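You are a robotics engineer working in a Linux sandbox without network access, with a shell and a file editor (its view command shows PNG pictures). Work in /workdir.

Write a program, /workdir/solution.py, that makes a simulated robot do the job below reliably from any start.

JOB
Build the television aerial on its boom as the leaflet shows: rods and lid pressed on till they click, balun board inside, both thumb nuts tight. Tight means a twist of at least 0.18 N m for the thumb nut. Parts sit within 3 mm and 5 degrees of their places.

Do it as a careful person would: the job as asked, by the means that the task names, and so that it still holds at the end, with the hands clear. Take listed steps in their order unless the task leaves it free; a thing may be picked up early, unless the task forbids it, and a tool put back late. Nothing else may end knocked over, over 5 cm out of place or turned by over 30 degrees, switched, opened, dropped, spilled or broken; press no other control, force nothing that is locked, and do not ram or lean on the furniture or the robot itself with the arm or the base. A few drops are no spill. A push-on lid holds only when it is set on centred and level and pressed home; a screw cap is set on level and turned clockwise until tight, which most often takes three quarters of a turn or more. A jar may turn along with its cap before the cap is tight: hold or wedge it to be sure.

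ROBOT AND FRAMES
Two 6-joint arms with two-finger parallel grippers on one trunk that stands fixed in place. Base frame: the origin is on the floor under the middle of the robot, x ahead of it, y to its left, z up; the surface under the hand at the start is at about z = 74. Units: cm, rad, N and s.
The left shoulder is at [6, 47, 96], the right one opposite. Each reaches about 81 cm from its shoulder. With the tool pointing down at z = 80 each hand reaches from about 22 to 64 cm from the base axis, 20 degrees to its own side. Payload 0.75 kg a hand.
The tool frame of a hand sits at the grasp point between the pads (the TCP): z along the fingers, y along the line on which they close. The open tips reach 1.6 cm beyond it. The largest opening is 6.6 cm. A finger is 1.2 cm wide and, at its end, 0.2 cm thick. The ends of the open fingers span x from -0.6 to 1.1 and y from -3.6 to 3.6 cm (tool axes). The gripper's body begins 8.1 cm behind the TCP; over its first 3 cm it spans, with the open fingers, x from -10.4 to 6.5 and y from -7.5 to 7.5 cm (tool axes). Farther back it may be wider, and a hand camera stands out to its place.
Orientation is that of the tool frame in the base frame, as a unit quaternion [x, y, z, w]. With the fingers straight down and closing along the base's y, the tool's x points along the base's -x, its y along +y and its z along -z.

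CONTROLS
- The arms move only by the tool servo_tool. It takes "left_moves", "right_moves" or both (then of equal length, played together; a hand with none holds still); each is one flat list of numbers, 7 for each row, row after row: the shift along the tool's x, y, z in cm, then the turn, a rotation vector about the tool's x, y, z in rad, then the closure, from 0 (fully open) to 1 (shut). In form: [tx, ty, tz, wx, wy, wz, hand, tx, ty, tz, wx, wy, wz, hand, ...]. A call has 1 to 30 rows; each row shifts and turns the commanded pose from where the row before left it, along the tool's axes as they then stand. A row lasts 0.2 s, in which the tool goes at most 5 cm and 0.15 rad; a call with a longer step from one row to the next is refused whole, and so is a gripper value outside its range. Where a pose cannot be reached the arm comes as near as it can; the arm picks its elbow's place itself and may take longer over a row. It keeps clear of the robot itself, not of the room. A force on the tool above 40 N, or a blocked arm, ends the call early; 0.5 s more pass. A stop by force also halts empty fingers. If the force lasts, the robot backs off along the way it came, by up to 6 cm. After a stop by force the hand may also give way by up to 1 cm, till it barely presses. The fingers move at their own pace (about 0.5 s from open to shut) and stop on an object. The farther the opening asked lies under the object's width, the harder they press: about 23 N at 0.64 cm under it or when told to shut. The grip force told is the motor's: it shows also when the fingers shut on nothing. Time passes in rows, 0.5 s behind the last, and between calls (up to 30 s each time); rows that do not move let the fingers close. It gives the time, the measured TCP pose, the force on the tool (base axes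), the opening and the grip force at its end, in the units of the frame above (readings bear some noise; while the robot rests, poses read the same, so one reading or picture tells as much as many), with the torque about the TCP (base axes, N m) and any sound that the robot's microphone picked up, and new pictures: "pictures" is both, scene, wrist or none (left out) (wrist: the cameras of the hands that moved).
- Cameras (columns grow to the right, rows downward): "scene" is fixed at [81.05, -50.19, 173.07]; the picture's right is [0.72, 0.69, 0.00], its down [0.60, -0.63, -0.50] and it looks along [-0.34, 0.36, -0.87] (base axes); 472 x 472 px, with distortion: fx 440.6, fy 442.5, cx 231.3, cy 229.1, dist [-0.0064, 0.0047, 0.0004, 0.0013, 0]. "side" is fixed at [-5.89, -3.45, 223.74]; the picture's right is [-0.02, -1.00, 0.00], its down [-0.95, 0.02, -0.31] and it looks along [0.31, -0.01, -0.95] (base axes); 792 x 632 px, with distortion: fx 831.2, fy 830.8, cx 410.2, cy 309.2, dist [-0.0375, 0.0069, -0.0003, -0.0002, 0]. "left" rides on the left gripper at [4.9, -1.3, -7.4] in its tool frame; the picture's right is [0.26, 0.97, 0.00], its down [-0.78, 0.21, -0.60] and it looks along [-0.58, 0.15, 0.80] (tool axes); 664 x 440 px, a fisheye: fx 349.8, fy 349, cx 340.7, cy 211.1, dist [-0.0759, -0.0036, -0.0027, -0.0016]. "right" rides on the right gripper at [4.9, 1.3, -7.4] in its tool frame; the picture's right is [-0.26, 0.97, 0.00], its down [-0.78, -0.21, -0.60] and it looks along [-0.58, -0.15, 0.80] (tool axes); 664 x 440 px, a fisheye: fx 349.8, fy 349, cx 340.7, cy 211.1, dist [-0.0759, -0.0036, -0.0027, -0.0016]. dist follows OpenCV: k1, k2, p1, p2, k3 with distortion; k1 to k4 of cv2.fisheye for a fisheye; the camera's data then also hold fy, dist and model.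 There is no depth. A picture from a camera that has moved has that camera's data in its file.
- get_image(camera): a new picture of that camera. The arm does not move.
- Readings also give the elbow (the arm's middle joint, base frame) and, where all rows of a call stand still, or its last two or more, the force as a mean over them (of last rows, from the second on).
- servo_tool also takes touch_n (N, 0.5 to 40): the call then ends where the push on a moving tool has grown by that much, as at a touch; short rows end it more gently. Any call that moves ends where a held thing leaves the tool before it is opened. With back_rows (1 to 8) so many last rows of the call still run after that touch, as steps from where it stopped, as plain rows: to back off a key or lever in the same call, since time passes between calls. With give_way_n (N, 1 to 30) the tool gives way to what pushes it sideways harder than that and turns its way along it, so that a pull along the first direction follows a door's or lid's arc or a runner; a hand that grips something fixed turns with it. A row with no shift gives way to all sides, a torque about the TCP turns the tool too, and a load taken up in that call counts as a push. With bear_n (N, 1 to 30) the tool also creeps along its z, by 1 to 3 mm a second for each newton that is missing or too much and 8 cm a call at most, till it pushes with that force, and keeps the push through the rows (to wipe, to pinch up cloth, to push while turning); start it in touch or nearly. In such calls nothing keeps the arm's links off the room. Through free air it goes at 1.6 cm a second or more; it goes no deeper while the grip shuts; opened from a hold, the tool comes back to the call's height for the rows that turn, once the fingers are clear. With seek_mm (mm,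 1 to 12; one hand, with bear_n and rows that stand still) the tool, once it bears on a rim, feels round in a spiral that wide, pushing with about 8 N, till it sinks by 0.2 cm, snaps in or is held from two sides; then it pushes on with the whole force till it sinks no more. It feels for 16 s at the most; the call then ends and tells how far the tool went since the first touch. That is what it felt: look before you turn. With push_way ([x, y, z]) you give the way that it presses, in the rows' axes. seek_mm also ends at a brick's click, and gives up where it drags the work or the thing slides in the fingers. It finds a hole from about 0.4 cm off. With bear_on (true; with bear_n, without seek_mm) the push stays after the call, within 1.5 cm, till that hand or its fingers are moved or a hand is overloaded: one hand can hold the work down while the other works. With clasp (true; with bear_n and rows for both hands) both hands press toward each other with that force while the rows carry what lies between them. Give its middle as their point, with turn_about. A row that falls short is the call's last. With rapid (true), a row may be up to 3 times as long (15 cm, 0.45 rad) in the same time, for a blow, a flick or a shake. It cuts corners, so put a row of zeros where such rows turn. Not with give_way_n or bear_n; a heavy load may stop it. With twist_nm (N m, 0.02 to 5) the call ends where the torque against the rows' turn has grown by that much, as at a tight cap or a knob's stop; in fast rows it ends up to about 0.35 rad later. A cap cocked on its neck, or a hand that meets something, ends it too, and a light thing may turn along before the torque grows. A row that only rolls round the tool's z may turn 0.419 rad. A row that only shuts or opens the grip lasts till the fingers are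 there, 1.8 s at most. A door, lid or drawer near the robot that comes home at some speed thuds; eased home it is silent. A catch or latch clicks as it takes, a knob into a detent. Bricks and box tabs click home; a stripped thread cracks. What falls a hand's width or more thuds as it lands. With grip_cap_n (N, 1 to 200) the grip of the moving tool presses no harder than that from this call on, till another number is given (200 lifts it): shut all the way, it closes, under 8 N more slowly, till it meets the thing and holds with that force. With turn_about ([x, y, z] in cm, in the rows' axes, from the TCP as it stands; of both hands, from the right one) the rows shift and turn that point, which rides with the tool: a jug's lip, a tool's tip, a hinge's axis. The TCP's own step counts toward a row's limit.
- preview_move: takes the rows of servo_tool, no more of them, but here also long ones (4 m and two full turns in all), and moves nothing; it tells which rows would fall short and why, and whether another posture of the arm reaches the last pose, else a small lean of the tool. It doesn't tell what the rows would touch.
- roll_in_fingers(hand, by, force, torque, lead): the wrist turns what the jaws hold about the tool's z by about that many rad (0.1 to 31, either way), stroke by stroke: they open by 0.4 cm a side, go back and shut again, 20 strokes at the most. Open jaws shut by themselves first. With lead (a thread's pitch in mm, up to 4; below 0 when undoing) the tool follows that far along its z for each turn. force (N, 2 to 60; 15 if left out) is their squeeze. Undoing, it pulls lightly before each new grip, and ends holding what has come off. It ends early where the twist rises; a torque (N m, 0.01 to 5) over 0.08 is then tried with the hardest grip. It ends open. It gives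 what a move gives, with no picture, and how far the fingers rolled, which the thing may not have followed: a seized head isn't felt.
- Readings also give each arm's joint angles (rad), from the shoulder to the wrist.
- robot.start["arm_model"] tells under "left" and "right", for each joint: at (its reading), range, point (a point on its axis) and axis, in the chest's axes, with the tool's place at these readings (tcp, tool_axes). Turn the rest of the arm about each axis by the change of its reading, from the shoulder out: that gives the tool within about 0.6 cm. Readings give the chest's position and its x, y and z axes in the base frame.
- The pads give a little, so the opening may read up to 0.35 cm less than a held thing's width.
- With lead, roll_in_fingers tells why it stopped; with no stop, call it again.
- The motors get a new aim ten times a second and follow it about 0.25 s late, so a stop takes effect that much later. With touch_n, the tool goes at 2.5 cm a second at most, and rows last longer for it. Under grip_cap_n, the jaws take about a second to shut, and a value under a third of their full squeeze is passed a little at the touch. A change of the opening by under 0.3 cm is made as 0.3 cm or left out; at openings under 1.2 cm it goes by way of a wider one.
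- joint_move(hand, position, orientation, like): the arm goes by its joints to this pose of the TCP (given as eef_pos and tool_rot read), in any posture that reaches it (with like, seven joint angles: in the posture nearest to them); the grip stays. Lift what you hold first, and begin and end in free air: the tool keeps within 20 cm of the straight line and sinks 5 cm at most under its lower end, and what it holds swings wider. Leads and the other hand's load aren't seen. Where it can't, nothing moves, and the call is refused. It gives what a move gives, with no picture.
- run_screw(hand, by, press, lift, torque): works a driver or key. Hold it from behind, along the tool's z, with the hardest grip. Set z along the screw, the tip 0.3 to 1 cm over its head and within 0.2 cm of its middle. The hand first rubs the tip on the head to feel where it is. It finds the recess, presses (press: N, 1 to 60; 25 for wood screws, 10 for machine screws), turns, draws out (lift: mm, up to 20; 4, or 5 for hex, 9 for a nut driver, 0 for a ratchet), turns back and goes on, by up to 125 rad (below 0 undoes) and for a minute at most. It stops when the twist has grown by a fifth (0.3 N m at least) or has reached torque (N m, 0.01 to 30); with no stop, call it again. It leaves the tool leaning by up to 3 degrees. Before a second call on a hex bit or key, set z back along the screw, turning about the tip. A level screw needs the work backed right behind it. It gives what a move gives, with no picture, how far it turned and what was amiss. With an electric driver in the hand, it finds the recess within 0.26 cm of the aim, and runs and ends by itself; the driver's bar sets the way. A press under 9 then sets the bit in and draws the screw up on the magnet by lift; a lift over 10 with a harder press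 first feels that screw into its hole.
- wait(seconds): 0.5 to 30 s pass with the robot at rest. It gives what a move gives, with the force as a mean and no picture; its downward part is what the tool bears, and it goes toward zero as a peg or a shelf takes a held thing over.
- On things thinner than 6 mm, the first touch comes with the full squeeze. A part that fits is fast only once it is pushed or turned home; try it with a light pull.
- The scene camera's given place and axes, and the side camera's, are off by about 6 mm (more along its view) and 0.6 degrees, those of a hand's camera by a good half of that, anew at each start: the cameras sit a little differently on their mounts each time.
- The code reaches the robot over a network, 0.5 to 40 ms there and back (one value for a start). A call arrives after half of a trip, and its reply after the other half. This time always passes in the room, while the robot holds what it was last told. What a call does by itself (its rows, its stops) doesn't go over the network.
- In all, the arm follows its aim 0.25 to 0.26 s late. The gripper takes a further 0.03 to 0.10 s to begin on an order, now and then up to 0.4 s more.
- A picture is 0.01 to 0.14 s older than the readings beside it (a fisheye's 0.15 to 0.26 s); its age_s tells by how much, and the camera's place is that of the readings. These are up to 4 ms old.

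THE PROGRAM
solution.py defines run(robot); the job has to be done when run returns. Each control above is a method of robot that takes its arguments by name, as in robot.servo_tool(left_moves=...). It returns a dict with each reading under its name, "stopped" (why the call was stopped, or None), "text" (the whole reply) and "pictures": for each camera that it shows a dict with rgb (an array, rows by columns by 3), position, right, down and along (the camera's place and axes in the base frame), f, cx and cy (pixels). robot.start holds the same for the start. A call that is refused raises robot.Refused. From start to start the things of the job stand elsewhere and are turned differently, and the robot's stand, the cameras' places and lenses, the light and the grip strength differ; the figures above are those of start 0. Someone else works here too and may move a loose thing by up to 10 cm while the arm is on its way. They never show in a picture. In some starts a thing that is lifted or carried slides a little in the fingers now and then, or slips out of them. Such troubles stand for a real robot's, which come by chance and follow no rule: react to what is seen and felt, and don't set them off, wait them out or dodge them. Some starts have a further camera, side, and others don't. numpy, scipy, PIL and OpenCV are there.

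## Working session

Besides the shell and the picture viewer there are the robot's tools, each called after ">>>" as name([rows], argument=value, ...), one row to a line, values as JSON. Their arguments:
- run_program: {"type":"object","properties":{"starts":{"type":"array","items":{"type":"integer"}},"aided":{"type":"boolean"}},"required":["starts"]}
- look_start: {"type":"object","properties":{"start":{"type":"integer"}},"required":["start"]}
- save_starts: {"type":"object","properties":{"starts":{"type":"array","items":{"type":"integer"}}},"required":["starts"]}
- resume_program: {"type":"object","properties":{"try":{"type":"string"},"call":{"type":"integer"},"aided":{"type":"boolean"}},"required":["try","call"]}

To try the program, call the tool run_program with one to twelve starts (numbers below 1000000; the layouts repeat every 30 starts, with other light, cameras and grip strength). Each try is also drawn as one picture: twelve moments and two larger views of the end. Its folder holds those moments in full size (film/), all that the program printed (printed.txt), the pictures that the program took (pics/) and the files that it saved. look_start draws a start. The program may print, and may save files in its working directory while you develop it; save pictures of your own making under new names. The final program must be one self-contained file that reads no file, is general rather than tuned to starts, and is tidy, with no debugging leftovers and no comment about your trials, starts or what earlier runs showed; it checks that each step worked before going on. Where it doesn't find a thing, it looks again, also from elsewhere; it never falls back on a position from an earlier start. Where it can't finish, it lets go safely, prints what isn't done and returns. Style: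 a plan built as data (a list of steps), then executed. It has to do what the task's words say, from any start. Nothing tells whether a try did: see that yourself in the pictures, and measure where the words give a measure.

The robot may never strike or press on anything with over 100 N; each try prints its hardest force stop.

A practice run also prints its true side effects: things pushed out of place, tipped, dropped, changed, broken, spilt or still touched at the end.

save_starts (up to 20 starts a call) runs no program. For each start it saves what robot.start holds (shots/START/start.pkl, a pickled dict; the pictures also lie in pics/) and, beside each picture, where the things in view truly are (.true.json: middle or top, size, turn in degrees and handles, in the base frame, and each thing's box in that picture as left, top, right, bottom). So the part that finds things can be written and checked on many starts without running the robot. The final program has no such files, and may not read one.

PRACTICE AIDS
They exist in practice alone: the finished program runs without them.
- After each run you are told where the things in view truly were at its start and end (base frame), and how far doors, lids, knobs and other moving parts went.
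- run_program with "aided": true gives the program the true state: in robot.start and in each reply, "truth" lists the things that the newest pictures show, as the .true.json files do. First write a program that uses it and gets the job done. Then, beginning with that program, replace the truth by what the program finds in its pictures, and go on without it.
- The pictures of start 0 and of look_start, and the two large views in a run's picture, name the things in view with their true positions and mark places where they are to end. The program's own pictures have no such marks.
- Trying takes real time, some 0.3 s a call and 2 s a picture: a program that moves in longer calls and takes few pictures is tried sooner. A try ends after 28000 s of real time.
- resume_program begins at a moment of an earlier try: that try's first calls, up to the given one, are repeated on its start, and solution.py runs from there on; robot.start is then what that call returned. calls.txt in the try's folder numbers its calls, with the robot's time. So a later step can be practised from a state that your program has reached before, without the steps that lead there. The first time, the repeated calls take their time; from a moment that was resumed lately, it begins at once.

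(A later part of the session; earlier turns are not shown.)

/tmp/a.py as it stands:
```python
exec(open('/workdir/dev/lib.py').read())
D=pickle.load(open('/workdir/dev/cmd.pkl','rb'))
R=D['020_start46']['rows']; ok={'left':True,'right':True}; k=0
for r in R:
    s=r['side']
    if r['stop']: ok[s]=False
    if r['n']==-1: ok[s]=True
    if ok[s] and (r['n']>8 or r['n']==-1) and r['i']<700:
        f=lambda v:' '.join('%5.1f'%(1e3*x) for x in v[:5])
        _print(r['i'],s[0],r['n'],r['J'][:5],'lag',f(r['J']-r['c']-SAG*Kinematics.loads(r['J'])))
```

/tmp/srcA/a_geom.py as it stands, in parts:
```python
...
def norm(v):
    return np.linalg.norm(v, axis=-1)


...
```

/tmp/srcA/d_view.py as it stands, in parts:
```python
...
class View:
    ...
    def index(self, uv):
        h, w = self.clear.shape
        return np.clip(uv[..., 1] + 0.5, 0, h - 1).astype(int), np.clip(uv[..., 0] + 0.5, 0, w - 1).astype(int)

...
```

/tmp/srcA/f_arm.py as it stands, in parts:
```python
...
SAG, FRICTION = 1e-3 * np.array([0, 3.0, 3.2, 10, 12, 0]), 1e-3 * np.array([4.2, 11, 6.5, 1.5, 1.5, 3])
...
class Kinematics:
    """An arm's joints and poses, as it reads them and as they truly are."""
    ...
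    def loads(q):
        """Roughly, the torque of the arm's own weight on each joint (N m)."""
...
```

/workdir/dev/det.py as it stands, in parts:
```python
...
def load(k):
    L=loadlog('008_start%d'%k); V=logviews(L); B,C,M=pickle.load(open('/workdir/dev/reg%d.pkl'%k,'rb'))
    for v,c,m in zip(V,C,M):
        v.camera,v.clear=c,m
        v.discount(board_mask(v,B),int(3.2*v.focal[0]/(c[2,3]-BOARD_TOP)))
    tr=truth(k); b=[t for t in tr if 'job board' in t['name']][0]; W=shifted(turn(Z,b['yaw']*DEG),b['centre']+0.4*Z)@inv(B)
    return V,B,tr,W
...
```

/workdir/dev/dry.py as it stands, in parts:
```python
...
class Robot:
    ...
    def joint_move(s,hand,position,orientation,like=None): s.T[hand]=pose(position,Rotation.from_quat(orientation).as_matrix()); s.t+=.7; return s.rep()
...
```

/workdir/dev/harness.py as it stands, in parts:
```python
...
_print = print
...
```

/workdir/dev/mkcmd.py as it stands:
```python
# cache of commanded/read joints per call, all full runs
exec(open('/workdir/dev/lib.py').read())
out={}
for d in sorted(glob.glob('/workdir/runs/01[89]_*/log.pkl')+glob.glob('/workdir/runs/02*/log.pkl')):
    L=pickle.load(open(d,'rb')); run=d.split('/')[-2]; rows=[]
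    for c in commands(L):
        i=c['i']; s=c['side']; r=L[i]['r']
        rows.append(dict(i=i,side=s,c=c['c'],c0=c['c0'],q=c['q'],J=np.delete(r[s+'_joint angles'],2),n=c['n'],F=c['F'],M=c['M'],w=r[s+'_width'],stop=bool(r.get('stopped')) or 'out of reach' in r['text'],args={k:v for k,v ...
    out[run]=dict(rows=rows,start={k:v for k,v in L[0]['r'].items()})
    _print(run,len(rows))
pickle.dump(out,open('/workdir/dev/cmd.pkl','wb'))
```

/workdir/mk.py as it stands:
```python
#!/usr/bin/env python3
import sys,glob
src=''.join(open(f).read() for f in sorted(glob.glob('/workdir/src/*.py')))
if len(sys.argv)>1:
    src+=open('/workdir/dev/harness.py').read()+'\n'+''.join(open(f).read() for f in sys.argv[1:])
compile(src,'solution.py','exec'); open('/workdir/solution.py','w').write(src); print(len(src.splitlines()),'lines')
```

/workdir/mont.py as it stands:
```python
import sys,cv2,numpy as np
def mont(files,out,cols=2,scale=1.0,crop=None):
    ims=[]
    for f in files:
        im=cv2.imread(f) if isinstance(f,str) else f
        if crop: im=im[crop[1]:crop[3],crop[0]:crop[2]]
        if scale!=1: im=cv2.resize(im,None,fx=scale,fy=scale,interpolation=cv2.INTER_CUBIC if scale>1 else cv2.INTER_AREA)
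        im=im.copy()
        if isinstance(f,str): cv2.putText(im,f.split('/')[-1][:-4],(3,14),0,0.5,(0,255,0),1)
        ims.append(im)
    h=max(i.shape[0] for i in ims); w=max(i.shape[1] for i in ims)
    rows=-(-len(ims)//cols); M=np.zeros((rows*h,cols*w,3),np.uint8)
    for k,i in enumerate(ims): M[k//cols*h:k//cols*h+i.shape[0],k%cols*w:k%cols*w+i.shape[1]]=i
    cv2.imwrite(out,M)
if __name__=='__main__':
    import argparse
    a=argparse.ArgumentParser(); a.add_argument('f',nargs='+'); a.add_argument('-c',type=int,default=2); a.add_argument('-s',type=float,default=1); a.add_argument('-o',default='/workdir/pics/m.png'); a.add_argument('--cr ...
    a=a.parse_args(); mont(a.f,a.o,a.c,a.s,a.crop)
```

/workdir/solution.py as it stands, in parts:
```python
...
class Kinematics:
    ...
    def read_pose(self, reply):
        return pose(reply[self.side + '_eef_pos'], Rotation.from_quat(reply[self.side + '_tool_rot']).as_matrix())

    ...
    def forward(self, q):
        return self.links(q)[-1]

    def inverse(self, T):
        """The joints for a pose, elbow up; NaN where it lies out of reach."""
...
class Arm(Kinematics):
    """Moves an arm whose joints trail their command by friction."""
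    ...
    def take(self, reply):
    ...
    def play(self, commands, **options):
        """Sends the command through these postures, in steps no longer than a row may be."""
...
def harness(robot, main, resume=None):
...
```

```bash
cd /workdir && export OMP_NUM_THREADS=1; sed -i "s#runs/01\[89\]_#runs/019_#" dev/mkcmd.py; python3 dev/mkcmd.py; python3 /tmp/a.py
```

```text
019_start10 808
019_start12 341
019_start16 401
019_start2 991
020_start34 1083
020_start35 903
020_start39 875
020_start42 924
020_start46 1382
1 r -1 [0.67 0.01 1.4  0.   1.76] lag  -0.2   0.6  -0.7  -0.2   0.2
3 l -1 [0.95 0.52 1.06 0.   1.58] lag   0.1   1.0  -1.5   0.4  -0.7
4 l 13 [-0.01 -0.39  1.99  0.    1.54] lag  -0.8  11.8 -15.2   1.4   0.6
5 l 10 [0.67 0.42 1.14 0.17 1.79] lag  -3.9 -11.4   7.8   0.4   0.5
7 l 15 [ 0.11 -0.13  1.94  0.27  1.31] lag   2.7   8.8  -9.6   2.9  -0.5
9 l 15 [ 0.23  0.31  1.38 -0.06  1.2 ] lag  -5.8 -11.0   6.1   2.9  -2.0
11 l 30 [ 0.65  0.63  0.85 -0.23  1.66] lag  -6.8 -10.6   4.2   5.5  -0.3
14 l 11 [ 0.58  0.24  1.6  -0.25  1.19] lag   4.3   8.3 -10.3   1.3   1.9
16 l 30 [0.74 0.6  1.03 0.2  1.34] lag  -6.3 -12.4   3.1  -0.4   2.5
19 l 13 [-0.01 -0.38  1.98  0.07  1.55] lag   2.8  12.6 -16.3   1.6   1.8
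20 r 13 [ 0.91  0.78  0.5  -0.04  2.12] lag  -2.9 -12.6   3.8   1.5   4.3
22 r 15 [0.34 0.16 1.59 0.2  1.57] lag   4.3  12.4 -12.8  -0.4   4.0
24 r 15 [0.19 0.44 1.17 0.21 1.36] lag   0.8 -11.4   4.6   5.4   0.8
26 r 30 [ 0.79  0.58  0.98 -0.25  1.51] lag  -1.1  -8.6  -3.0   0.0   2.6
29 r 11 [ 0.7   0.57  1.08 -0.26  1.54] lag   4.1  15.7 -15.5   1.1   3.5
31 r 30 [0.82 0.85 0.58 0.17 1.51] lag  -5.1 -10.7  -5.9  -0.8   0.2
34 r 15 [-0.01 -0.38  1.99  0.    1.54] lag   2.1  15.2 -14.4   3.2   0.6
35 l 13 [0.3  0.84 1.11 0.01 0.9 ] lag  -3.5 -11.4  -1.3   1.6   5.6
43 l 17 [-0.02  0.21  2.46  0.81  0.53] lag -15.5  -3.2 -11.2  -7.7  10.1
48 l 13 [-0.02 -0.38  1.99  0.07  1.55] lag  -7.7   8.6   5.7   1.5  -1.5
49 r 30 [ 1.04  0.47  2.06 -1.29  0.61] lag  -0.2 -10.4   3.6   6.4   1.8
55 r 30 [ 1.23  0.77  1.58 -1.46  0.54] lag   2.0 -12.1   4.4   7.1   3.4
63 r 20 [-0.01 -0.39  2.   -0.    1.54] lag   7.3   8.2  -7.5  -4.8  -3.9
64 l 14 [0.93 0.7  1.3  0.07 1.16] lag  -4.5 -18.2  11.9  -0.6  -0.7
70 l 25 [0.66 0.64 1.21 0.07 1.3 ] lag  -5.1 -14.9  -6.2   0.5  -1.1
87 l 27 [-0.02 -0.39  1.98  0.07  1.55] lag   1.6   5.4  -9.3  -0.1  -2.9
88 r 10 [-0.08  0.52  1.97  0.34  1.35] lag   6.4 -11.2   4.4  -2.3   5.7
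93 r 30 [ 1.23  0.79  1.56 -1.46  0.54] lag   1.2 -12.1  -3.2  22.7   2.0
100 r 20 [-0.02 -0.39  1.99  0.    1.55] lag   2.6  11.4 -15.8  -1.1   2.5
101 l 15 [0.92 0.7  1.29 0.07 1.16] lag  -4.9 -13.7  -7.8  -1.5  -0.4
110 l 25 [0.59 0.54 1.4  0.07 1.22] lag  -6.1 -16.0  11.9  -1.4  -3.9
132 l 13 [1.14 0.7  1.36 0.05 1.09] lag  -1.8  -9.8   0.3   1.5   3.6
134 l 28 [0.93 0.96 0.92 0.44 1.56] lag  -5.3 -15.2   8.2   0.1   1.0
145 l 23 [ 1.2   0.62  1.93 -1.52  0.69] lag   3.4 -16.8  10.5  12.6  -0.9
151 l 21 [0.92 0.67 1.33 0.07 1.14] lag  -6.9 -14.6  -7.6   2.8  -0.4
157 l 20 [0.41 0.43 1.59 0.07 1.14] lag  -6.8  -9.9   9.0  -1.5   1.1
177 l 30 [ 0.75 -0.01  2.33  0.02  0.74] lag -10.2 -11.2  -4.6   6.4   1.3
183 l 30 [ 1.03  0.41  1.7  -0.34  1.2 ] lag  -7.1 -16.7  13.2   3.0  -3.8
184 l 11 [ 1.12  0.73  1.48 -0.46  1.19] lag   2.7 -21.5  19.7   4.8  -6.0
192 l 29 [0.92 0.57 1.58 0.07 1.  ] lag  -1.2 -19.2  17.8  -0.3  -0.9
200 l 28 [0.71 0.44 1.92 0.07 0.79] lag  -7.6 -16.5  11.6   3.4   6.6
207 l 16 [ 1.15  0.45  2.35 -1.61  0.79] lag   4.5 -15.3  13.4  -0.1  -5.0
214 l 27 [0.81 0.62 1.81 1.34 0.49] lag  -7.3 -16.2  15.6   0.9   4.8
221 l 20 [0.99 0.79 1.12 0.07 1.24] lag  -4.1 -20.3   1.8   2.1  -1.5
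229 l 16 [0.5  0.49 1.49 0.07 1.18] lag  -1.8 -15.0  13.2   0.1   1.5
250 l 10 [-0.02 -0.37  1.97  0.07  1.56] lag  -2.8  10.4 -10.6  -0.3   2.0
251 r 11 [ 0.2   0.53  1.63 -0.05  0.84] lag   4.9  -5.9  -8.4   4.7  10.1
258 r 18 [ 0.85  0.88  0.79 -0.12  1.37] lag  -1.0  -8.8  -6.7   5.0   3.1
283 r 15 [-0.02 -0.4   2.01  0.01  1.54] lag   5.6  11.3 -10.5   0.4  -5.5
284 l 25 [0.09 0.75 1.59 0.34 1.66] lag  -8.3 -13.2  10.8  -4.4  -0.3
294 l 29 [ 1.14  0.78  1.48 -0.48  1.39] lag   6.4 -18.0  15.1   6.9   1.7
301 l 19 [0.86 0.44 1.78 0.07 0.94] lag  -4.0 -17.9   3.2   3.1  -3.3
308 l 30 [0.73 0.75 1.   0.07 1.39] lag  -1.7 -24.8  24.5   2.6  -9.4
322 l 27 [-0.03 -0.38  1.99  0.07  1.55] lag  -3.5   3.7  -5.1   0.3  -0.8
323 r 14 [ 0.5   0.76  1.27 -0.15  0.78] lag   4.5 -10.0  -3.9  -0.7  10.4
334 r 30 [0.72 0.43 1.43 0.21 1.52] lag  -9.6  14.8 -13.0  -0.1  -1.5
342 r 30 [ 1.2   0.23  2.07 -1.03  0.96] lag -10.7  10.5 -13.2  10.0  -3.0
343 r 9 [ 1.23  0.56  2.09 -1.45  0.83] lag  -1.5  -7.4  -2.8  11.0   5.1
350 r 30 [-0.04  0.29  1.81  0.83  0.72] lag  -6.8 -10.3  -8.3   2.6   1.1
356 r 19 [0.04 0.98 0.8  0.26 1.6 ] lag  -5.9  -7.9 -10.0   0.6   8.4
367 r 30 [ 0.69  0.84  0.62 -0.1   1.65] lag  -6.5  -0.0 -20.3   5.7  16.6
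368 r 15 [ 0.96  0.95  0.69 -0.28  1.33] lag   0.3  -5.9 -24.0   2.2   7.5
401 r 30 [1.   0.64 1.1  0.14 1.18] lag  -6.9  21.2 -19.4   0.4   3.0
402 r 15 [1.   0.82 1.21 0.33 0.89] lag  -9.4  -4.2 -13.7   1.6  11.2
409 r 19 [-0.02 -0.39  2.    0.    1.55] lag   6.4  12.2 -16.4   0.0  -0.0
410 l 16 [1.   0.79 1.13 0.02 1.4 ] lag   6.0 -26.8  10.3   1.5  -7.3
421 l 24 [ 0.83  0.8   0.94 -0.07  1.3 ] lag   4.4 -22.9  21.8   1.5  -8.8
454 l 23 [0.98 0.81 1.19 0.06 1.32] lag   2.9 -20.5   5.6   4.4  -4.4
467 l 26 [ 0.84  0.79  0.95 -0.07  1.3 ] lag   5.6 -26.4   7.8   1.6  -6.8
487 l 27 [-0.03 -0.37  1.97  0.07  1.56] lag  -8.2   7.2 -11.1   2.1   4.4
488 r 16 [0.55 0.95 0.97 0.48 0.92] lag  -4.0  -5.8 -12.3  -8.5  11.9
500 r 30 [ 0.92  0.52  1.14 -0.13  1.78] lag  -7.0  25.3 -28.9   3.1   7.6
501 r 12 [ 1.    0.84  1.28 -0.26  1.49] lag   1.4  -3.3 -13.5   2.8  12.3
508 r 20 [ 1.16  0.48  2.3  -1.64  0.8 ] lag  -3.5  -5.5  -3.9   5.2  -2.0
516 r 30 [ 1.22  1.04  0.85 -0.52  1.74] lag  -1.5  -4.1 -15.1  -3.1  12.8
523 r 27 [ 1.14  0.44  1.92 -0.73  0.46] lag  -3.0  -8.3  -1.4  12.6   2.3
531 r 15 [ 1.    0.87  0.89 -0.48  1.15] lag   0.6  -8.4 -25.6   5.3   9.3
571 r 24 [0.7  0.5  1.88 0.78 0.7 ] lag  -7.2  -6.7  -6.2  -5.1   4.2
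587 r 25 [ 1.    0.87  0.88 -0.48  1.15] lag  -1.9  -2.8 -33.1   3.6  12.2
613 r 24 [0.71 0.5  1.89 0.77 0.68] lag  -6.1  -7.7  -8.5 -19.8   4.6
619 r 29 [0.72 0.44 1.84 0.46 0.77] lag  -4.2  -7.4 -19.8  -7.6   5.7
628 r 30 [ 0.88  0.69  0.94 -0.1   1.38] lag  -8.2   0.0 -22.7   0.2  15.9
629 r 15 [ 0.96  0.95  0.7  -0.29  1.32] lag   0.3  -0.4 -38.1  -0.2  15.6
654 r 30 [0.8  0.43 1.53 0.23 1.12] lag   1.3  18.9 -21.4  -4.0   4.6
655 r 10 [0.76 0.56 1.72 0.39 0.84] lag  -7.6  -1.6 -10.8  -0.2   9.5
662 r 29 [0.72 0.5  1.74 0.45 0.91] lag  -6.3  -5.8 -16.9  -5.7   6.9
672 r 16 [ 1.11  0.83  1.19 -0.03  0.79] lag  -2.1  -3.0 -11.2   2.3   5.0
679 r 20 [-0.01 -0.4   2.01  0.01  1.54] lag  10.8   7.4  -5.6  -1.5 -10.6
680 l 20 [ 1.18  0.88  1.07 -0.34  1.54] lag   4.2 -30.5  31.1   1.5 -12.7
689 l 18 [ 0.98  0.8   1.04 -0.43  1.08] lag   4.0 -28.6  19.3  -0.0  -8.7
```

```bash
cd /workdir && export OMP_NUM_THREADS=1; cat > /tmp/a.py <<'EOF'
exec(open('/workdir/dev/lib.py').read())
A=[]
for d in sorted(glob.glob('/workdir/runs/019_*/log.pkl')+glob.glob('/workdir/runs/02*/log.pkl')):
    L=pickle.load(open(d,'rb')); since={'left':0,'right':0}
    for i,e in enumerate(L):
        if e['call']=='joint_move': since[e['args']['hand']]=0
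        for s in since:
            if s+'_moves' in e['args']: since[s]+=1; side=s
        for n in e['notes']:
            if 'settle' in n: A.append((since[side],n['settle'][0],10*norm(n['settle'][1][:3]),e['r'][side+'_joint angles'][3],'above' in str(e['notes'])))
A=np.array(A)
for a,b in((0,20),(20,50),(50,100),(100,200),(200,300),(300,900)):
    for lo,hi in((0,1.05),(1.05,3)):
        m=(A[:,0]>=a)&(A[:,0]<b)&(A[:,3]>lo)&(A[:,3]<hi)
        if m.any(): _print(a,b,'elbow',lo,'n',m.sum(),'calls %.1f'%A[m,1].mean(),'err pct',np.percentile(A[m,2],[50,80,95]))
EOF
python3 /tmp/a.py
```

```text
0 20 elbow 0 n 3 calls 2.0 err pct [1.   1.96 2.44]
0 20 elbow 1.05 n 24 calls 2.2 err pct [0.87 1.3  2.92]
20 50 elbow 0 n 34 calls 3.0 err pct [1.33 1.87 3.46]
20 50 elbow 1.05 n 111 calls 1.2 err pct [0.93 1.32 2.27]
50 100 elbow 0 n 37 calls 3.4 err pct [1.26 2.01 3.07]
50 100 elbow 1.05 n 174 calls 1.8 err pct [0.99 1.41 2.13]
100 200 elbow 0 n 70 calls 3.5 err pct [1.12 1.92 3.63]
100 200 elbow 1.05 n 257 calls 1.4 err pct [0.98 1.35 2.05]
200 300 elbow 0 n 48 calls 3.6 err pct [1.25 3.51 6.59]
200 300 elbow 1.05 n 155 calls 1.9 err pct [1.03 1.41 2.31]
300 900 elbow 0 n 39 calls 3.7 err pct [1.39 2.97 3.41]
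300 900 elbow 1.05 n 92 calls 2.0 err pct [1.21 2.09 3.35]
```

```bash
cd /workdir && cp solution.py /tmp/solution_020.py && cat > dev/x_small.py <<'EOF'
def main(robot):
    out=[]
    for side in ('right','left'):
        arm=Arm(robot,side); sg=1 if side=='right' else -1
        def jm(c):
            T=arm.forward(c); arm.take(robot.joint_move(hand=side,position=T[:3,3].tolist(),orientation=Rotation.from_matrix(T[:3,:3]).as_quat().tolist(),like=np.insert(arm.q,2,0).tolist())); arm.command=c
        base=np.array([0.55,0.72,0.69,-0.28,1.33,0.5]) if side=='right' else np.array([0.45,0.35,1.35,0.1,1.2,0.5])
        for mode in range(4):
            jm(base); rng=np.random.default_rng(1)
            for k in range(30):
                c=base+1e-3*rng.choice([-1,1],6)*(np.array([4,14,8,0,0,0])+rng.uniform(0,8,6))*[1,1,1,0,0,0]
                t=arm.reply['t']
                if mode==0: arm.play([c])
                elif mode==1: arm.play([c,c,c])
                elif mode==2: arm.play(np.linspace(arm.command,c,5)[1:])
                else: jm(c)
                out.append((side,mode,c,np.delete(arm.reply[side+'_joint angles'],2),arm.inverse(arm.read_pose(arm.reply)),arm.reply['t']-t))
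        jm(np.array([0,-0.38,1.99,0,1.54,0]))
    pickle.dump(out,open('small.pkl','wb'))
def run(robot): harness(robot,main)
EOF
./mk.py dev/x_small.py
```

```text
2193 lines
```

>>> run_program(starts=[46,35], aided=true)

```text
start 46: the program ran to its end; ended at 248 s after 250 calls; force stops 0; side effects: none; picture: runs/021_start46/film.png
truly, at the start (base frame, cm): dipole middle [50.5, 36.9, 76.2], turned -90.0 degrees; balun board middle [50.8, 47.1, 75.9], turned 129.0 degrees; reflector grid middle [49.0, -32.3, 80.2], turned -90.0 degrees; short director rod middle [28.3, 26.0, 75.6], turned 166.0 degrees; short director rod middle [27.6, 0.8, 75.3], turned 180.0 degrees; short director rod middle [38.7, -15.1, 75.7], turned 179.0 degrees; short director rod middle [29.9, -40.9, 75.7], turned -35.0 degrees; long director rod middle [67.0, 27.2, 75.0], turned -6.0 degrees; long director rod middle [54.1, 0.2, 75.7], turned 9.0 degrees; long director rod middle [59.9, -20.1, 75.7], turned 10.0 degrees; long director rod middle [54.0, -38.0, 76.3], turned 90.0 degrees; dipole lid middle [44.0, 48.8, 75.9], turned 176.0 degrees; thumb nut middle [40.1, -44.2, 75.3], turned -97.0 degrees; thumb nut middle [42.5, -38.8, 76.1], turned 30.0 degrees; aerial boom middle [46.0, 2.5, 80.0], turned -90.0 degrees; blue job board middle [46.0, 2.5, 74.4], turned -90.0 degrees
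truly, at the end (base frame, cm): dipole middle [50.5, 36.9, 76.2], turned -90.0 degrees; balun board middle [50.8, 47.1, 75.9], turned 129.0 degrees; reflector grid middle [49.0, -32.3, 80.2], turned -90.0 degrees; short director rod middle [28.3, 26.0, 75.6], turned 166.0 degrees; short director rod middle [27.6, 0.8, 75.3], turned 180.0 degrees; short director rod middle [38.7, -15.1, 75.7], turned 179.0 degrees; short director rod middle [29.9, -40.9, 75.7], turned -35.0 degrees; long director rod middle [67.0, 27.2, 75.0], turned -6.0 degrees; long director rod middle [54.1, 0.2, 75.7], turned 9.0 degrees; long director rod middle [59.9, -20.1, 75.7], turned 10.0 degrees; long director rod middle [54.0, -38.0, 76.3], turned 90.0 degrees; dipole lid middle [44.0, 48.8, 75.9], turned 176.0 degrees; thumb nut middle [40.1, -44.2, 75.3], turned -97.0 degrees; thumb nut middle [42.5, -38.8, 76.1], turned 30.0 degrees

start 35: the program ran to its end; ended at 251 s after 250 calls; force stops 0; side effects: none; picture: runs/021_start35/film.png
truly, at the start (base frame, cm): dipole middle [51.9, 25.9, 76.2], turned 92.0 degrees; balun board middle [38.0, 6.2, 75.9], turned -162.0 degrees; reflector grid middle [49.0, -42.3, 80.2], turned -90.0 degrees; short director rod middle [32.9, 18.5, 75.7], turned -176.0 degrees; short director rod middle [31.5, -17.0, 75.7], turned 82.0 degrees; short director rod middle [30.9, -31.1, 75.7], turned -38.0 degrees; short director rod middle [30.9, -53.1, 75.6], turned -90.0 degrees; long director rod middle [59.7, 12.5, 76.3], turned 0.0 degrees; long director rod middle [55.3, 11.7, 75.7], turned -9.0 degrees; long director rod middle [55.7, -20.0, 75.7], turned -4.0 degrees; long director rod middle [59.2, -49.1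, 75.7], turned -93.0 degrees; dipole lid middle [47.5, 34.2, 76.1], turned -90.0 degrees; thumb nut middle [38.9, -22.1, 76.1], turned 44.0 degrees; thumb nut middle [40.3, -49.9, 76.1], turned 70.0 degrees; aerial boom middle [46.0, -7.5, 80.0], turned -90.0 degrees; blue job board middle [46.0, -7.5, 74.4], turned -90.0 degrees
truly, at the end (base frame, cm): dipole middle [51.9, 25.9, 76.2], turned 92.0 degrees; balun board middle [38.0, 6.2, 75.9], turned -162.0 degrees; reflector grid middle [49.0, -42.3, 80.2], turned -90.0 degrees; short director rod middle [32.9, 18.5, 75.7], turned -176.0 degrees; short director rod middle [31.5, -17.0, 75.7], turned 82.0 degrees; short director rod middle [30.9, -31.1, 75.7], turned -38.0 degrees; short director rod middle [30.9, -53.1, 75.6], turned -90.0 degrees; long director rod middle [59.7, 12.5, 76.3], turned 0.0 degrees; long director rod middle [55.3, 11.7, 75.7], turned -9.0 degrees; long director rod middle [55.7, -20.0, 75.7], turned -4.0 degrees; long director rod middle [59.2, -49.1, 75.7], turned -93.0 degrees; dipole lid middle [47.5, 34.2, 76.1], turned -90.0 degrees; thumb nut middle [38.9, -22.1, 76.1], turned 44.0 degrees; thumb nut middle [40.3, -49.9, 76.1], turned 70.0 degrees
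```

```bash
cd /workdir && export OMP_NUM_THREADS=1; cat > /tmp/a.py <<'EOF'
exec(open('/workdir/dev/lib.py').read())
for run in('021_start46','021_start35'):
    O=pickle.load(open('/workdir/runs/%s/small.pkl'%run,'rb'))
    for side in('right','left'):
        for mode in range(4):
            R=[o for o in O if o[0]==side and o[1]==mode]; c=np.array([o[2] for o in R]); J=np.array([o[3] for o in R]); lag=1e3*(J-c-SAG*Kinematics.loads(J))
            way=np.sign(np.diff(c,axis=0)); moved=np.abs(np.diff(J,axis=0))>0.0025; lag=lag[1:]
            s=''
            for j in range(3):
                for w in(1,-1):
                    m=(way[:,j]==w)&moved[:,j]; s+=' %5.1f±%.1f(%d)'%(lag[m,j].mean(),lag[m,j].std(),m.sum()) if m.any() else '       -     '
                s+=' |'
            _print(run[-2:],side[0],mode,'t %.2f'%np.mean([o[5] for o in R]),s,lag[:,3:].mean(0).round(1),lag[:,3:].std(0).round(1))
EOF
python3 /tmp/a.py
```

```text
46 r 0 t 0.73   -4.6±2.1(9)   2.8±0.9(6) | -15.3±4.2(8)  14.2±3.7(7) |  -0.4±5.6(10)   2.2±3.5(10) | [ 0.9 -3.2 -0.5] [2.2 4.5 1.1]
46 r 1 t 1.13   -2.4±1.4(8)   3.7±1.7(8) | -10.4±8.8(9)  15.0±4.2(7) |  -1.5±4.7(9)   1.6±10.4(12) | [-0.  -1.6 -0.9] [1.7 4.8 1. ]
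46 r 2 t 1.33   -5.1±1.5(9)   3.0±1.7(8) |  -7.8±7.9(10)  13.3±7.5(8) |  -5.1±6.3(8)  -3.2±3.7(13) | [ 0.8  0.3 -2.2] [2.  4.4 1.4]
46 r 3 t 0.75   -4.1±0.9(8)   3.5±1.0(7) |  -8.1±10.0(8)  16.3±8.8(9) |  -5.4±5.7(10)  -4.9±6.5(13) | [ 0.3  0.6 -1.9] [1.4 5.7 1. ]
46 l 0 t 0.74   -4.8±1.5(7)   4.7±1.0(5) |  -8.8±4.7(10)  14.1±0.8(7) | -13.3±2.2(6)  -0.4±4.9(10) | [-0.   1.5 -1.3] [1.6 2.4 1.4]
46 l 1 t 1.13   -2.6±1.4(8)   4.6±2.0(8) | -12.2±2.8(10)  10.5±6.6(9) |  -7.9±4.3(6)  -0.6±2.9(6) | [-0.3  1.6  0.3] [1.7 3.4 1.3]
46 l 2 t 1.33   -2.0±1.2(8)   6.8±2.0(7) |  -7.0±5.4(11)  15.4±2.2(7) |  -9.0±4.6(8)  -0.4±2.5(7) | [-1.   1.2  0.6] [1.6 2.5 2.2]
46 l 3 t 0.75   -4.3±1.2(8)   5.3±0.9(4) |  -8.7±6.5(10)  14.2±1.8(7) | -10.1±5.7(9)   2.4±4.7(7) | [-0.1  1.2 -1.5] [1.5 3.  1.2]
35 r 0 t 0.78   -4.1±2.2(7)   4.2±1.5(7) | -14.5±11.4(13)  11.6±3.8(6) |  -2.8±7.9(10)   6.5±9.5(13) | [ 1.7 -2.9 -1.9] [2.1 4.7 1.6]
35 r 1 t 1.14   -4.8±2.1(9)   4.8±1.6(7) |  -9.5±9.4(10)  11.7±6.7(7) |  -4.7±5.1(11)   1.8±7.9(11) | [ 0.6 -1.6 -0.7] [1.3 4.4 0.9]
35 r 2 t 1.35   -5.3±1.2(9)   4.5±1.1(6) |  -9.6±9.8(10)  12.7±10.3(7) |  -6.6±9.1(12)  -5.5±5.3(15) | [ 0.9  1.1 -2.8] [1.3 6.4 1.5]
35 r 3 t 0.76   -4.8±0.7(8)   4.9±1.3(5) | -10.3±8.5(12)  10.8±10.6(11) |  -8.0±3.9(8)  -4.7±4.4(10) | [ 0.8  1.2 -1.4] [1.3 4.2 0.8]
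35 l 0 t 0.74   -4.9±1.8(7)   4.0±2.6(7) | -11.1±2.4(9)  15.8±2.1(8) |  -9.0±6.7(6)   3.9±5.0(5) | [ 0.4  2.  -2.2] [1.7 2.6 2.4]
35 l 1 t 1.14   -5.2±1.4(10)   3.3±1.2(7) | -11.3±2.8(8)  13.4±3.1(8) |  -7.4±6.6(6)   4.0±7.0(7) | [-0.6  1.  -1.6] [1.1 3.6 1. ]
35 l 2 t 1.34   -2.3±1.3(8)   6.2±0.9(7) |  -9.8±1.7(9)  15.7±2.9(8) | -11.1±5.3(6)  -1.0±3.2(9) | [-1.8  1.4  0.4] [1.3 2.8 1.6]
35 l 3 t 0.76   -5.6±0.8(8)   2.9±1.4(7) |  -9.8±5.2(10)  13.3±7.8(9) | -11.8±2.2(6)  -0.4±5.7(12) | [ 0.1  1.9 -2.5] [1.3 3.2 1.1]
```

```bash
cd /workdir && export OMP_NUM_THREADS=1; cat > /tmp/a.py <<'EOF'
exec(open('/workdir/dev/lib.py').read())
f=lambda v:' '.join('%5.1f'%(1e3*x) for x in v)
A,B=[pickle.load(open('/workdir/runs/%s/small.pkl'%run,'rb')) for run in('021_start46','021_start35')]
for mode in(0,3):
    a=[o for o in A if o[0]=='right' and o[1]==mode]; b=[o for o in B if o[0]=='right' and o[1]==mode]
    for k in range(1,22):
        _print(mode,'dc',f((a[k][2]-a[k-1][2])[:3]),'| A',f(a[k][3]-a[k][2]-SAG*Kinematics.loads(a[k][3])),'| B',f(b[k][3]-b[k][2]-SAG*Kinematics.loads(b[k][3])))
EOF
python3 /tmp/a.py
```

```text
0 dc   5.0 -36.8  -1.0 | A  -2.4  16.5  -5.0   4.3   0.3   1.0 | B  -0.4  19.4  -6.9   2.3   7.3  -3.0
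0 dc  12.9   2.4   5.4 | A  -6.2  12.0  -8.4   4.3  -0.7   1.0 | B  -3.2  14.0  -7.4   0.3  -0.7  -3.0
0 dc   1.9   3.0  -2.9 | A  -6.1   9.1  -5.5   4.3  -0.7   1.0 | B  -5.1   9.1  -2.5   0.3  -4.7  -3.0
0 dc -12.6  -4.2   1.8 | A   4.5  11.3  -7.4   4.3  -2.8   1.0 | B   7.5   8.3   4.6  -0.8  -6.7  -1.0
0 dc   9.7  39.7  -1.4 | A  -5.2 -22.4   6.0   0.3  -7.7   1.0 | B  -3.2 -26.4   9.0   0.3  -6.7  -1.0
0 dc -16.1 -41.6 -25.2 | A   3.9  15.2   3.2   0.3   0.2   1.0 | B   5.9   6.3  20.2  -2.8  -6.8  -1.0
0 dc   5.2  40.1  -2.7 | A  -1.3 -21.0   1.9  -2.8  -7.9   1.0 | B   0.7 -27.9  22.9  -0.7 -11.8  -1.0
0 dc   1.5   0.3  29.8 | A  -2.8 -15.3  -4.9  -0.8  -4.7   1.0 | B  -0.8 -20.3   0.1   0.3  -6.7  -1.0
0 dc  -6.5 -33.9  -0.7 | A   3.7  12.6   0.9   0.3  -4.7  -1.0 | B   1.7  15.6 -11.1   4.3   4.3  -1.0
0 dc   6.6  30.6  -3.2 | A  -3.0 -10.0  -5.9   2.3   6.4  -1.0 | B  -5.0 -17.0   6.1   2.3  -9.7  -1.0
0 dc  -6.9   3.0   3.1 | A   3.9 -11.0   1.0   2.3  -6.6  -1.0 | B   1.9  -8.1  -9.0   2.3   4.4  -3.0
0 dc  15.5  -3.0 -28.6 | A  -4.6  -8.0   3.6   0.3   0.3  -3.0 | B  -4.6  -3.1   8.6   2.3  -2.7  -4.0
0 dc -13.3 -36.8   0.3 | A   1.7  14.9  -3.7   4.3  -0.9  -1.0 | B   3.7   9.9   8.3   4.3  -4.9  -3.0
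0 dc   2.2   4.2   1.2 | A  -2.5   8.7   0.1   4.3  -2.9  -1.0 | B  -0.5   5.7   6.1   6.3  -0.9  -3.0
0 dc  16.0  34.5  21.2 | A  -0.5 -13.9 -10.1  -0.8   0.3  -1.0 | B  -6.5 -19.9  -1.1   4.3   0.3  -3.0
0 dc   0.6   0.2 -17.8 | A  -0.2 -12.2   0.7   2.3   0.3  -1.0 | B  -7.2 -17.1  12.7   4.3  -0.7  -3.0
0 dc  -4.6  -1.1  19.0 | A   4.5 -11.1  -4.4  -0.8  -4.7  -1.0 | B  -2.5 -18.0   4.6   4.3  -7.7  -3.0
0 dc -12.0   0.0   5.7 | A   1.5 -11.1  -8.1   2.3  -2.6  -1.0 | B   2.5 -14.1  -5.1   4.3  -0.6  -3.0
0 dc  13.5 -35.2  -7.4 | A  -7.1  19.1  -2.7   2.3   0.3  -1.0 | B  -5.1  14.2   6.3   2.3  -4.7  -3.0
0 dc   4.2  32.2   2.3 | A  -6.2 -15.0   0.0   0.3  -6.7  -1.0 | B  -4.2 -22.0  12.0   0.3  -9.7  -3.0
0 dc -18.1   6.0 -18.6 | A   2.9 -12.1   1.7  -0.8   0.3  -3.0 | B   4.9 -24.0  25.7   0.3  -9.7  -1.0
3 dc   5.0 -36.8  -1.0 | A  -2.4  21.4  -6.9   0.2   6.3  -3.0 | B  -0.4  19.4  -9.0   0.3   2.3  -3.0
3 dc  12.9   2.4   5.4 | A  -3.2  16.0 -12.4   0.3  -0.7  -3.0 | B  -4.2  10.1 -12.4   2.3   6.3  -3.0
3 dc   1.9   3.0  -2.9 | A  -5.1  11.1  -4.5   0.3  -2.7  -3.0 | B  -5.1   7.1  -9.5   2.3   7.3  -3.0
3 dc -12.6  -4.2   1.8 | A   4.5  15.3  -6.3   0.3   4.3  -3.0 | B   7.5  11.3  -9.3   0.3   6.3  -3.0
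3 dc   9.7  39.7  -1.4 | A  -5.2 -16.5  -1.0   0.3  -2.6  -3.0 | B  -3.2 -16.5  -5.0   0.3  -0.6  -3.0
3 dc -16.1 -41.6 -25.2 | A   3.9  22.1 -10.8   0.3   7.2  -3.0 | B   6.9  19.1  -1.8  -0.8   2.2  -1.0
3 dc   5.2  40.1  -2.7 | A  -3.3 -16.1  -1.1  -2.8  -4.9  -1.0 | B   1.7 -18.0   0.9   0.3  -2.8  -1.0
3 dc   1.5   0.3  29.8 | A  -4.8  -9.4  -4.9   0.3  -4.6  -1.0 | B   0.2 -13.3  -9.9   2.3   0.4  -1.0
3 dc  -6.5 -33.9  -0.7 | A   1.7  20.6  -6.1   2.3   4.4  -1.0 | B   5.7  17.6  -9.1   0.2   6.4  -1.0
3 dc   6.6  30.6  -3.2 | A  -5.0 -12.0  -2.9   2.3  -6.7  -1.0 | B  -1.0  -6.1 -10.9   0.2   7.4  -1.0
3 dc  -6.9   3.0   3.1 | A   3.9 -15.0   7.0  -0.8 -11.6  -1.0 | B   5.9  -9.1 -11.0   0.3   0.4  -1.0
3 dc  15.5  -3.0 -28.6 | A  -2.6  -6.1   3.6  -0.8   0.3  -1.0 | B  -4.6  -3.1  -6.4   0.3   6.3  -3.0
3 dc -13.3 -36.8   0.3 | A   3.7  14.9  -5.7   0.3  -0.9  -1.0 | B   4.7  14.9  -5.7   2.3   0.1  -1.0
3 dc   2.2   4.2   1.2 | A   1.5  10.7  -6.9   0.3  -0.9  -1.0 | B   2.5   8.7  -2.9   0.3  -4.9  -1.0
3 dc  16.0  34.5  21.2 | A  -4.5 -19.9  -0.2   0.3  -6.7  -1.0 | B  -4.5 -16.9  -8.2   0.3  -2.7  -1.0
3 dc   0.6   0.2 -17.8 | A  -3.2 -10.2  -3.3  -2.8   6.3  -1.0 | B  -3.2  -7.2 -10.3   2.3   9.3  -1.0
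3 dc  -4.6  -1.1  19.0 | A   1.5  -9.1 -15.4   0.3   2.3  -1.0 | B   1.5 -11.1  -1.4   2.3  -6.7  -1.0
3 dc -12.0   0.0   5.7 | A   2.5  -9.2  -3.1   0.3  -6.6  -1.0 | B   4.5  -9.1  -8.1   2.3  -2.6  -1.0
3 dc  13.5 -35.2  -7.4 | A  -4.1  22.1 -11.6  -0.8   9.3  -1.0 | B  -5.1  16.2  -0.7   0.3   2.3  -1.0
3 dc   4.2  32.2   2.3 | A  -6.2 -11.1  -9.0   2.3  -0.7  -1.0 | B  -4.2 -11.1  -9.0   0.3   2.3  -1.0
3 dc -18.1   6.0 -18.6 | A   4.9  -9.1  -4.3   0.3   6.3  -1.0 | B   2.9 -12.1  -2.3   2.3   6.3  -1.0
```

```bash
cd /workdir && export OMP_NUM_THREADS=1; cat > /tmp/a.py <<'EOF'
exec(open('/workdir/dev/lib.py').read())
D=pickle.load(open('/workdir/dev/cmd.pkl','rb'))
S=[]
for run,d in D.items():
    ok={'left':True,'right':True}; prev={}; since={'left':0,'right':0}; contact=False
    for r in d['rows']:
        s=r['side']; since[s]+=1
        if r['stop']: ok[s]=False
        if r['n']==-1: ok[s]=True; since[s]=0
        if ok[s] and s in prev and 0<r['n']<=2 and not any('press' in x or 'below' in x or 'felt' in x for x in r['say']):
            S.append(np.r_[r['J']-r['c'],r['J']-prev[s]['J'],r['c']-r['c0'],Kinematics.loads(r['J']),since[s],r['J'][2],list(D).index(run)*2+(s=='left')])
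        prev[s]=r
S=np.array(S); lag,dJ,dc,load=np.split(S[:,:24],4,1); since=S[:,24]; who=S[:,26]
for j in range(6):
    m=(np.abs(dJ[:,j])>0.003)&(dJ[:,j]*dc[:,j]>0)&(np.abs(dc[:,j])>0.003)&(np.abs(dc[:,j])<0.07)&(since<150); w=np.sign(dc[m,j]); L=load[m,j]
    A=np.column_stack([1+0*w,L,-w,-w*np.abs(L)]); y=1e3*lag[m,j]; wt=np.ones(len(y))
    for _ in range(10):
        x=np.linalg.lstsq(A*wt[:,None],y*wt,rcond=None)[0]; r=y-A@x; wt=1/np.sqrt(1+(r/5)**2)
    _print(j,m.sum(),'const %.1f sag %.2f band %.1f + %.2f*load'%tuple(x),'load',np.percentile(L,[5,50,95]),'mad sd %.1f'%(1.48*np.median(np.abs(r))))
    if j<3:
        _print('   per arm band dev',np.array([np.median(-r[who[m]==k]*w[who[m]==k]) for k in np.unique(who[m])]).round(1))
        _print('   per arm offs dev',np.array([np.median(r[who[m]==k]) for k in np.unique(who[m])]).round(1))
EOF
python3 /tmp/a.py
```

```text
0 120 const -1.4 sag 0.00 band 4.9 + 0.00*load load [0. 0. 0.] mad sd 3.1
   per arm band dev [-0.3  0.7 -0.5  1.  -0.9  0.   0.2  1.5  0.6  0.2 -1.3 -0.7  0.4 -1.9  2.9  0.  -2.1]
   per arm offs dev [ 2.9 -2.8  0.5  1.9 -0.2  0.   0.9  1.5  1.1  2.8  1.5 -2.6  1.5  1.9 -0.2 -1.4 -2.1]
1 255 const -0.9 sag 3.17 band 0.5 + 1.70*load load [5.68 7.82 9.19] mad sd 3.1
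   per arm band dev [-0.3  0.1  9.8 -0.2 -0.2 -0.4  0.9 -1.2 -0.1 -0.1  2.  -0.   1.1  0.2 -0.  -0.5 -0.5 -1.3]
   per arm offs dev [ 1.7 -0.3 -9.8  2.6 -0.7  0.4 -0.5  1.2  0.3 -1.6 -2.1  0.  -0.3 -0.2  0.  -1.1  1.3 -1.6]
2 451 const -4.2 sag 3.64 band 9.5 + -1.04*load load [1.92 3.2  3.5 ] mad sd 5.9
   per arm band dev [ 0.1  0.9  0.2  2.3 -0.8  3.4 -0.5  4.3 -0.2  0.8 -0.9 -1.1  2.  -2.7  0.2  4.4 -0.   0.9]
   per arm offs dev [-1.7  2.7 -0.2 -4.7  1.8  4.   2.8 -5.1 -1.8 -1.5 -1.1 -1.5  1.4  1.4  4.4  5.7 -3.   2.6]
3 158 const -0.2 sag 13.74 band 0.3 + 7.83*load load [-0.17  0.01  0.26] mad sd 2.2
4 283 const 0.3 sag 10.22 band 0.3 + 8.03*load load [-0.32 -0.01  0.12] mad sd 5.3
5 229 const -5.0 sag 0.00 band 8.8 + 0.00*load load [0. 0. 0.] mad sd 6.5
```

```bash
cd /workdir && grep -h "press [0-9]" runs/020_start46/trace.txt | cut -c1-120 | head -70; grep -c "press [0-9]" runs/020_*/trace.txt; grep -h "SOUND" runs/020_start46/trace.txt | head -20
```

```text
81 219 press 6 [-0.1 0.6 0.9|0.1 -0.0 -0.0] [0.74, -1.03, 11.29]
82 221 press 14 [0.2 0.1 -0.1|0.2 0.0 -0.1] [0.23, -1.18, 17.14]
126 307 press 6 [-0.3 -0.1 1.0|-0.0 -0.0 0.1] [-1.57, 0.85, 7.8]
127 309 press 14 [-0.0 0.4 -0.0|0.0 -0.0 0.1] [-1.1, 0.16, 15.41]
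171 395 press 6 [0.2 0.4 1.4|0.0 -0.1 0.1] [0.92, -0.34, 12.02]
172 397 press 14 [-0.2 0.2 0.3|0.0 -0.0 0.1] [-1.63, 0.15, 18.45]
244 542 press 6 [-0.4 0.1 0.6|0.1 -0.1 -0.2] [0.23, 0.06, 10.11]
245 544 press 14 [-0.1 0.5 -0.4|0.2 -0.2 -0.2] [1.35, -1.2, 17.64]
277 592 press 6 [1.4 0.5 -0.5|0.0 0.0 0.1] [0.13, 0.75, 11.39]
278 594 press 14 [1.0 0.8 -0.8|0.1 0.2 0.1] [-0.45, -0.04, 17.83]
316 672 press 6 [0.5 -0.6 -1.0|0.2 -0.3 -0.3] [2.8, -2.56, 12.91]
317 673 press 14 [0.3 -0.6 -1.8|0.2 -0.2 -0.3] [-0.87, 0.69, 17.89]
481 960 press 6 [0.4 -0.0 0.3|0.2 -0.3 -0.2] [-0.37, 0.0, 11.29]
482 962 press 14 [-0.2 -0.0 -1.3|0.1 -0.0 -0.3] [-0.97, 0.42, 18.07]
647 1237 press 6 [0.4 -0.0 1.8|0.1 -0.0 0.0] [0.28, 2.0, 12.29]
648 1239 press 14 [1.0 0.5 1.9|0.2 -0.2 -0.0] [-0.79, 0.86, 18.24]
649 1240 press 20 [0.6 -0.1 1.5|0.2 -0.3 0.0] [-2.5, -3.15, 23.01]
650 1242 press 27 [1.1 0.5 1.8|0.2 -0.3 -0.0] [-4.15, -4.8, 28.43]
651 1243 press 34 [1.4 0.7 1.2|0.2 -0.4 -0.0] [-2.57, -2.86, 34.62]
712 1353 press 6 [0.8 0.1 0.1|0.3 -0.3 -0.1] [-0.54, -0.08, 9.09]
713 1354 press 14 [0.6 0.5 -0.1|0.5 -0.0 -0.5] [-1.58, 1.21, 17.29]
714 1356 press 20 [0.4 0.2 -0.7|0.6 0.3 -0.6] [-1.77, 2.0, 21.66]
715 1357 press 27 [0.4 0.4 -0.7|0.6 0.3 -0.6] [0.39, -1.03, 28.17]
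716 1359 press 34 [0.5 0.9 -0.5|0.9 0.3 -0.6] [-1.49, 0.98, 34.48]
800 1492 press 6 [1.1 0.4 -0.1|0.5 -0.1 -0.4] [-1.67, 0.45, 12.03]
801 1493 press 14 [0.8 0.6 -0.9|0.5 0.0 -0.5] [-1.95, 1.21, 17.95]
802 1494 press 20 [0.8 0.8 -0.5|0.7 -0.0 -0.4] [-1.29, -0.31, 25.45]
803 1496 press 27 [1.1 0.2 -1.2|0.7 0.1 -0.5] [-2.37, 2.31, 27.9]
804 1498 press 34 [1.0 0.5 -1.1|0.8 0.1 -0.6] [-2.34, 2.33, 33.51]
851 1567 press 6 [0.1 1.9 0.0|0.3 -0.4 0.1] [-1.19, 0.19, 9.57]
852 1569 press 14 [0.7 1.5 -0.7|0.4 -0.3 -0.2] [-1.88, 1.18, 17.34]
900 1652 press 2 [0.0 0.2 0.3|-0.1 -0.1 -0.1] [-1.38, -0.36, 6.65]
948 1739 press 2 [1.7 -0.2 6.4|-0.1 -0.2 -0.3] [-3.53, -2.76, 9.09]
949 1742 press 2 [0.6 -1.1 6.0|-0.1 -0.4 -68.5] [-3.22, -2.53, 8.6]
1175 2142 press 2 [0.2 0.3 0.3|-0.0 0.0 -0.2] [1.52, 0.87, 9.51]
1214 2211 press 6 [0.6 0.3 1.2|0.3 0.1 -0.1] [-1.92, -2.19, 9.29]
1215 2212 press 14 [0.5 -0.1 0.6|0.2 0.1 -0.2] [1.55, 0.28, 18.06]
1243 2252 press 2 [-0.8 -0.0 -0.4|0.0 0.1 0.0] [0.45, 0.85, 6.68]
1311 2400 press 2 [1.1 -0.4 6.1|-0.1 -0.2 -0.3] [-1.33, -1.32, 9.56]
1312 2403 press 2 [-0.3 -0.9 5.5|-0.1 0.0 -68.5] [-1.16, -0.43, 6.11]
runs/020_start34/trace.txt:25
runs/020_start35/trace.txt:25
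runs/020_start39/trace.txt:25
runs/020_start42/trace.txt:25
runs/020_start46/trace.txt:40
82 221 SOUND heard snap
127 309 SOUND heard snap
172 397 SOUND heard snap
245 544 SOUND heard snap
278 594 SOUND heard snap
317 673 SOUND heard snap
482 962 SOUND heard snap
852 1569 SOUND heard snap
1215 2212 SOUND heard snap
```

```bash
cd /workdir && for r in 34 35 39 42; do echo == $r; grep -h "press [0-9]\|SOUND\|PICK.* 8[0-9].\]" runs/020_start$r/trace.txt | cut -c1-100 | grep -v "press 6 \|press 2 " | grep -B1 SOUND | grep -v "^--" | head -24; done
```

```text
== 34
94 263 PICK short rod left at [35. 32.] lean 0 0 w 1.8 to [47. 17. 82.]
127 303 SOUND heard snap
238 575 PICK short rod left at [40. 32.] lean 0 0 w 1.8 to [47. 12. 82.]
269 613 SOUND heard snap
323 706 PICK short rod right at [ 38. -22.] lean 40 40 w 1.8 to [48.  3. 82.]
350 756 SOUND heard snap
419 908 PICK short rod left at [51. 26.] lean 0 0 w 1.8 to [47.  8. 82.]
446 939 SOUND heard snap
531 1057 PICK long rod right at [ 36. -25.] lean 0 0 w 1.8 to [ 48. -15.  82.]
551 1089 SOUND heard snap
572 1128 PICK long rod right at [ 36. -22.] lean 0 0 w 1.8 to [ 48. -11.  82.]
599 1170 SOUND heard snap
631 1220 PICK long rod right at [ 39. -49.] lean 9 9 w 1.8 to [48. -6. 82.]
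674 1281 SOUND heard snap
726 1381 PICK long rod right at [ 35. -31.] lean 19 19 w 1.8 to [48. -1. 82.]
750 1416 SOUND heard snap
930 1716 PICK lid right at [34.  2.] lean 9 9 w 5.8 to [ 48. -21.  84.]
952 1754 SOUND heard snap
== 35
81 222 PICK short rod left at [34.  3.] lean 0 0 w 1.8 to [47. 13. 82.]
105 263 SOUND heard snap
126 298 PICK short rod left at [34.  2.] lean 0 0 w 1.8 to [47. 18. 82.]
149 333 SOUND heard snap
172 370 PICK short rod left at [36. -1.] lean 0 0 w 1.8 to [47.  8. 82.]
198 406 SOUND heard snap
228 466 PICK short rod left at [34. 16.] lean 9 9 w 1.8 to [48.  4. 82.]
252 502 SOUND heard snap
268 530 PICK long rod right at [ 35. -17.] lean 0 0 w 1.8 to [ 48. -15.  82.]
292 563 SOUND heard snap
316 616 PICK long rod right at [ 37. -34.] lean 0 0 w 1.8 to [ 48. -10.  82.]
364 668 SOUND heard snap
440 777 PICK long rod right at [ 36. -28.] lean 9 9 w 1.8 to [48. -5. 82.]
473 820 SOUND heard snap
511 888 PICK long rod right at [ 34. -19.] lean 19 19 w 1.8 to [48. -1. 82.]
548 931 SOUND heard snap
761 1302 PICK lid right at [34.  3.] lean 9 9 w 5.8 to [ 48. -20.  84.]
784 1338 SOUND heard snap
== 39
74 212 PICK short rod left at [33.  0.] lean 0 0 w 1.8 to [46. 27. 82.]
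94 250 SOUND heard snap
114 286 PICK short rod left at [37.  5.] lean 0 0 w 1.8 to [46. 22. 82.]
131 318 SOUND heard snap
178 408 PICK short rod left at [33.  3.] lean 0 0 w 1.8 to [46. 18. 82.]
194 444 SOUND heard snap
233 538 PICK short rod left at [32. 16.] lean 0 0 w 1.8 to [46. 13. 82.]
252 569 SOUND heard snap
268 600 PICK long rod right at [ 36. -39.] lean 19 19 w 1.8 to [46. -5. 82.]
300 644 SOUND heard snap
376 778 PICK long rod left at [34.  7.] lean 0 0 w 1.8 to [46.  9. 82.]
395 814 SOUND heard snap
425 874 PICK long rod right at [ 36. -39.] lean 30 30 w 1.8 to [46. -1. 82.]
461 936 SOUND heard snap
496 1021 PICK long rod left at [33.  7.] lean 9 9 w 1.8 to [46.  4. 82.]
520 1062 SOUND heard snap
704 1432 PICK lid right at [33.  1.] lean 0 0 w 5.8 to [ 46. -11.  84.]
725 1469 SOUND heard snap
== 42
124 372 PICK short rod left at [36. 14.] lean 0 0 w 1.8 to [48. 29. 82.]
142 401 SOUND heard snap
175 458 PICK short rod left at [36.  8.] lean 0 0 w 1.8 to [48. 24. 82.]
198 488 SOUND heard snap
221 523 PICK short rod left at [36.  9.] lean 0 0 w 1.8 to [48. 20. 82.]
249 567 SOUND heard snap
278 621 PICK short rod left at [36. 17.] lean 0 0 w 1.8 to [48. 15. 82.]
296 651 SOUND heard snap
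319 688 press 14 [0.7 -0.8 0.3|0.1 -0.0 -0.1] [0.98, 0.46, 12.06]
320 689 SOUND heard snap
340 728 PICK long rod left at [35. 12.] lean 0 0 w 1.8 to [48. 11. 82.]
358 762 SOUND heard snap
392 826 PICK long rod left at [36. 16.] lean 9 9 w 1.8 to [48.  6. 82.]
418 862 SOUND heard snap
448 920 PICK long rod right at [ 59. -37.] lean 19 19 w 1.8 to [48.  1. 82.]
482 964 SOUND heard snap
715 1417 PICK lid right at [34.  2.] lean 0 0 w 5.8 to [48. -9. 84.]
734 1449 SOUND heard snap
```

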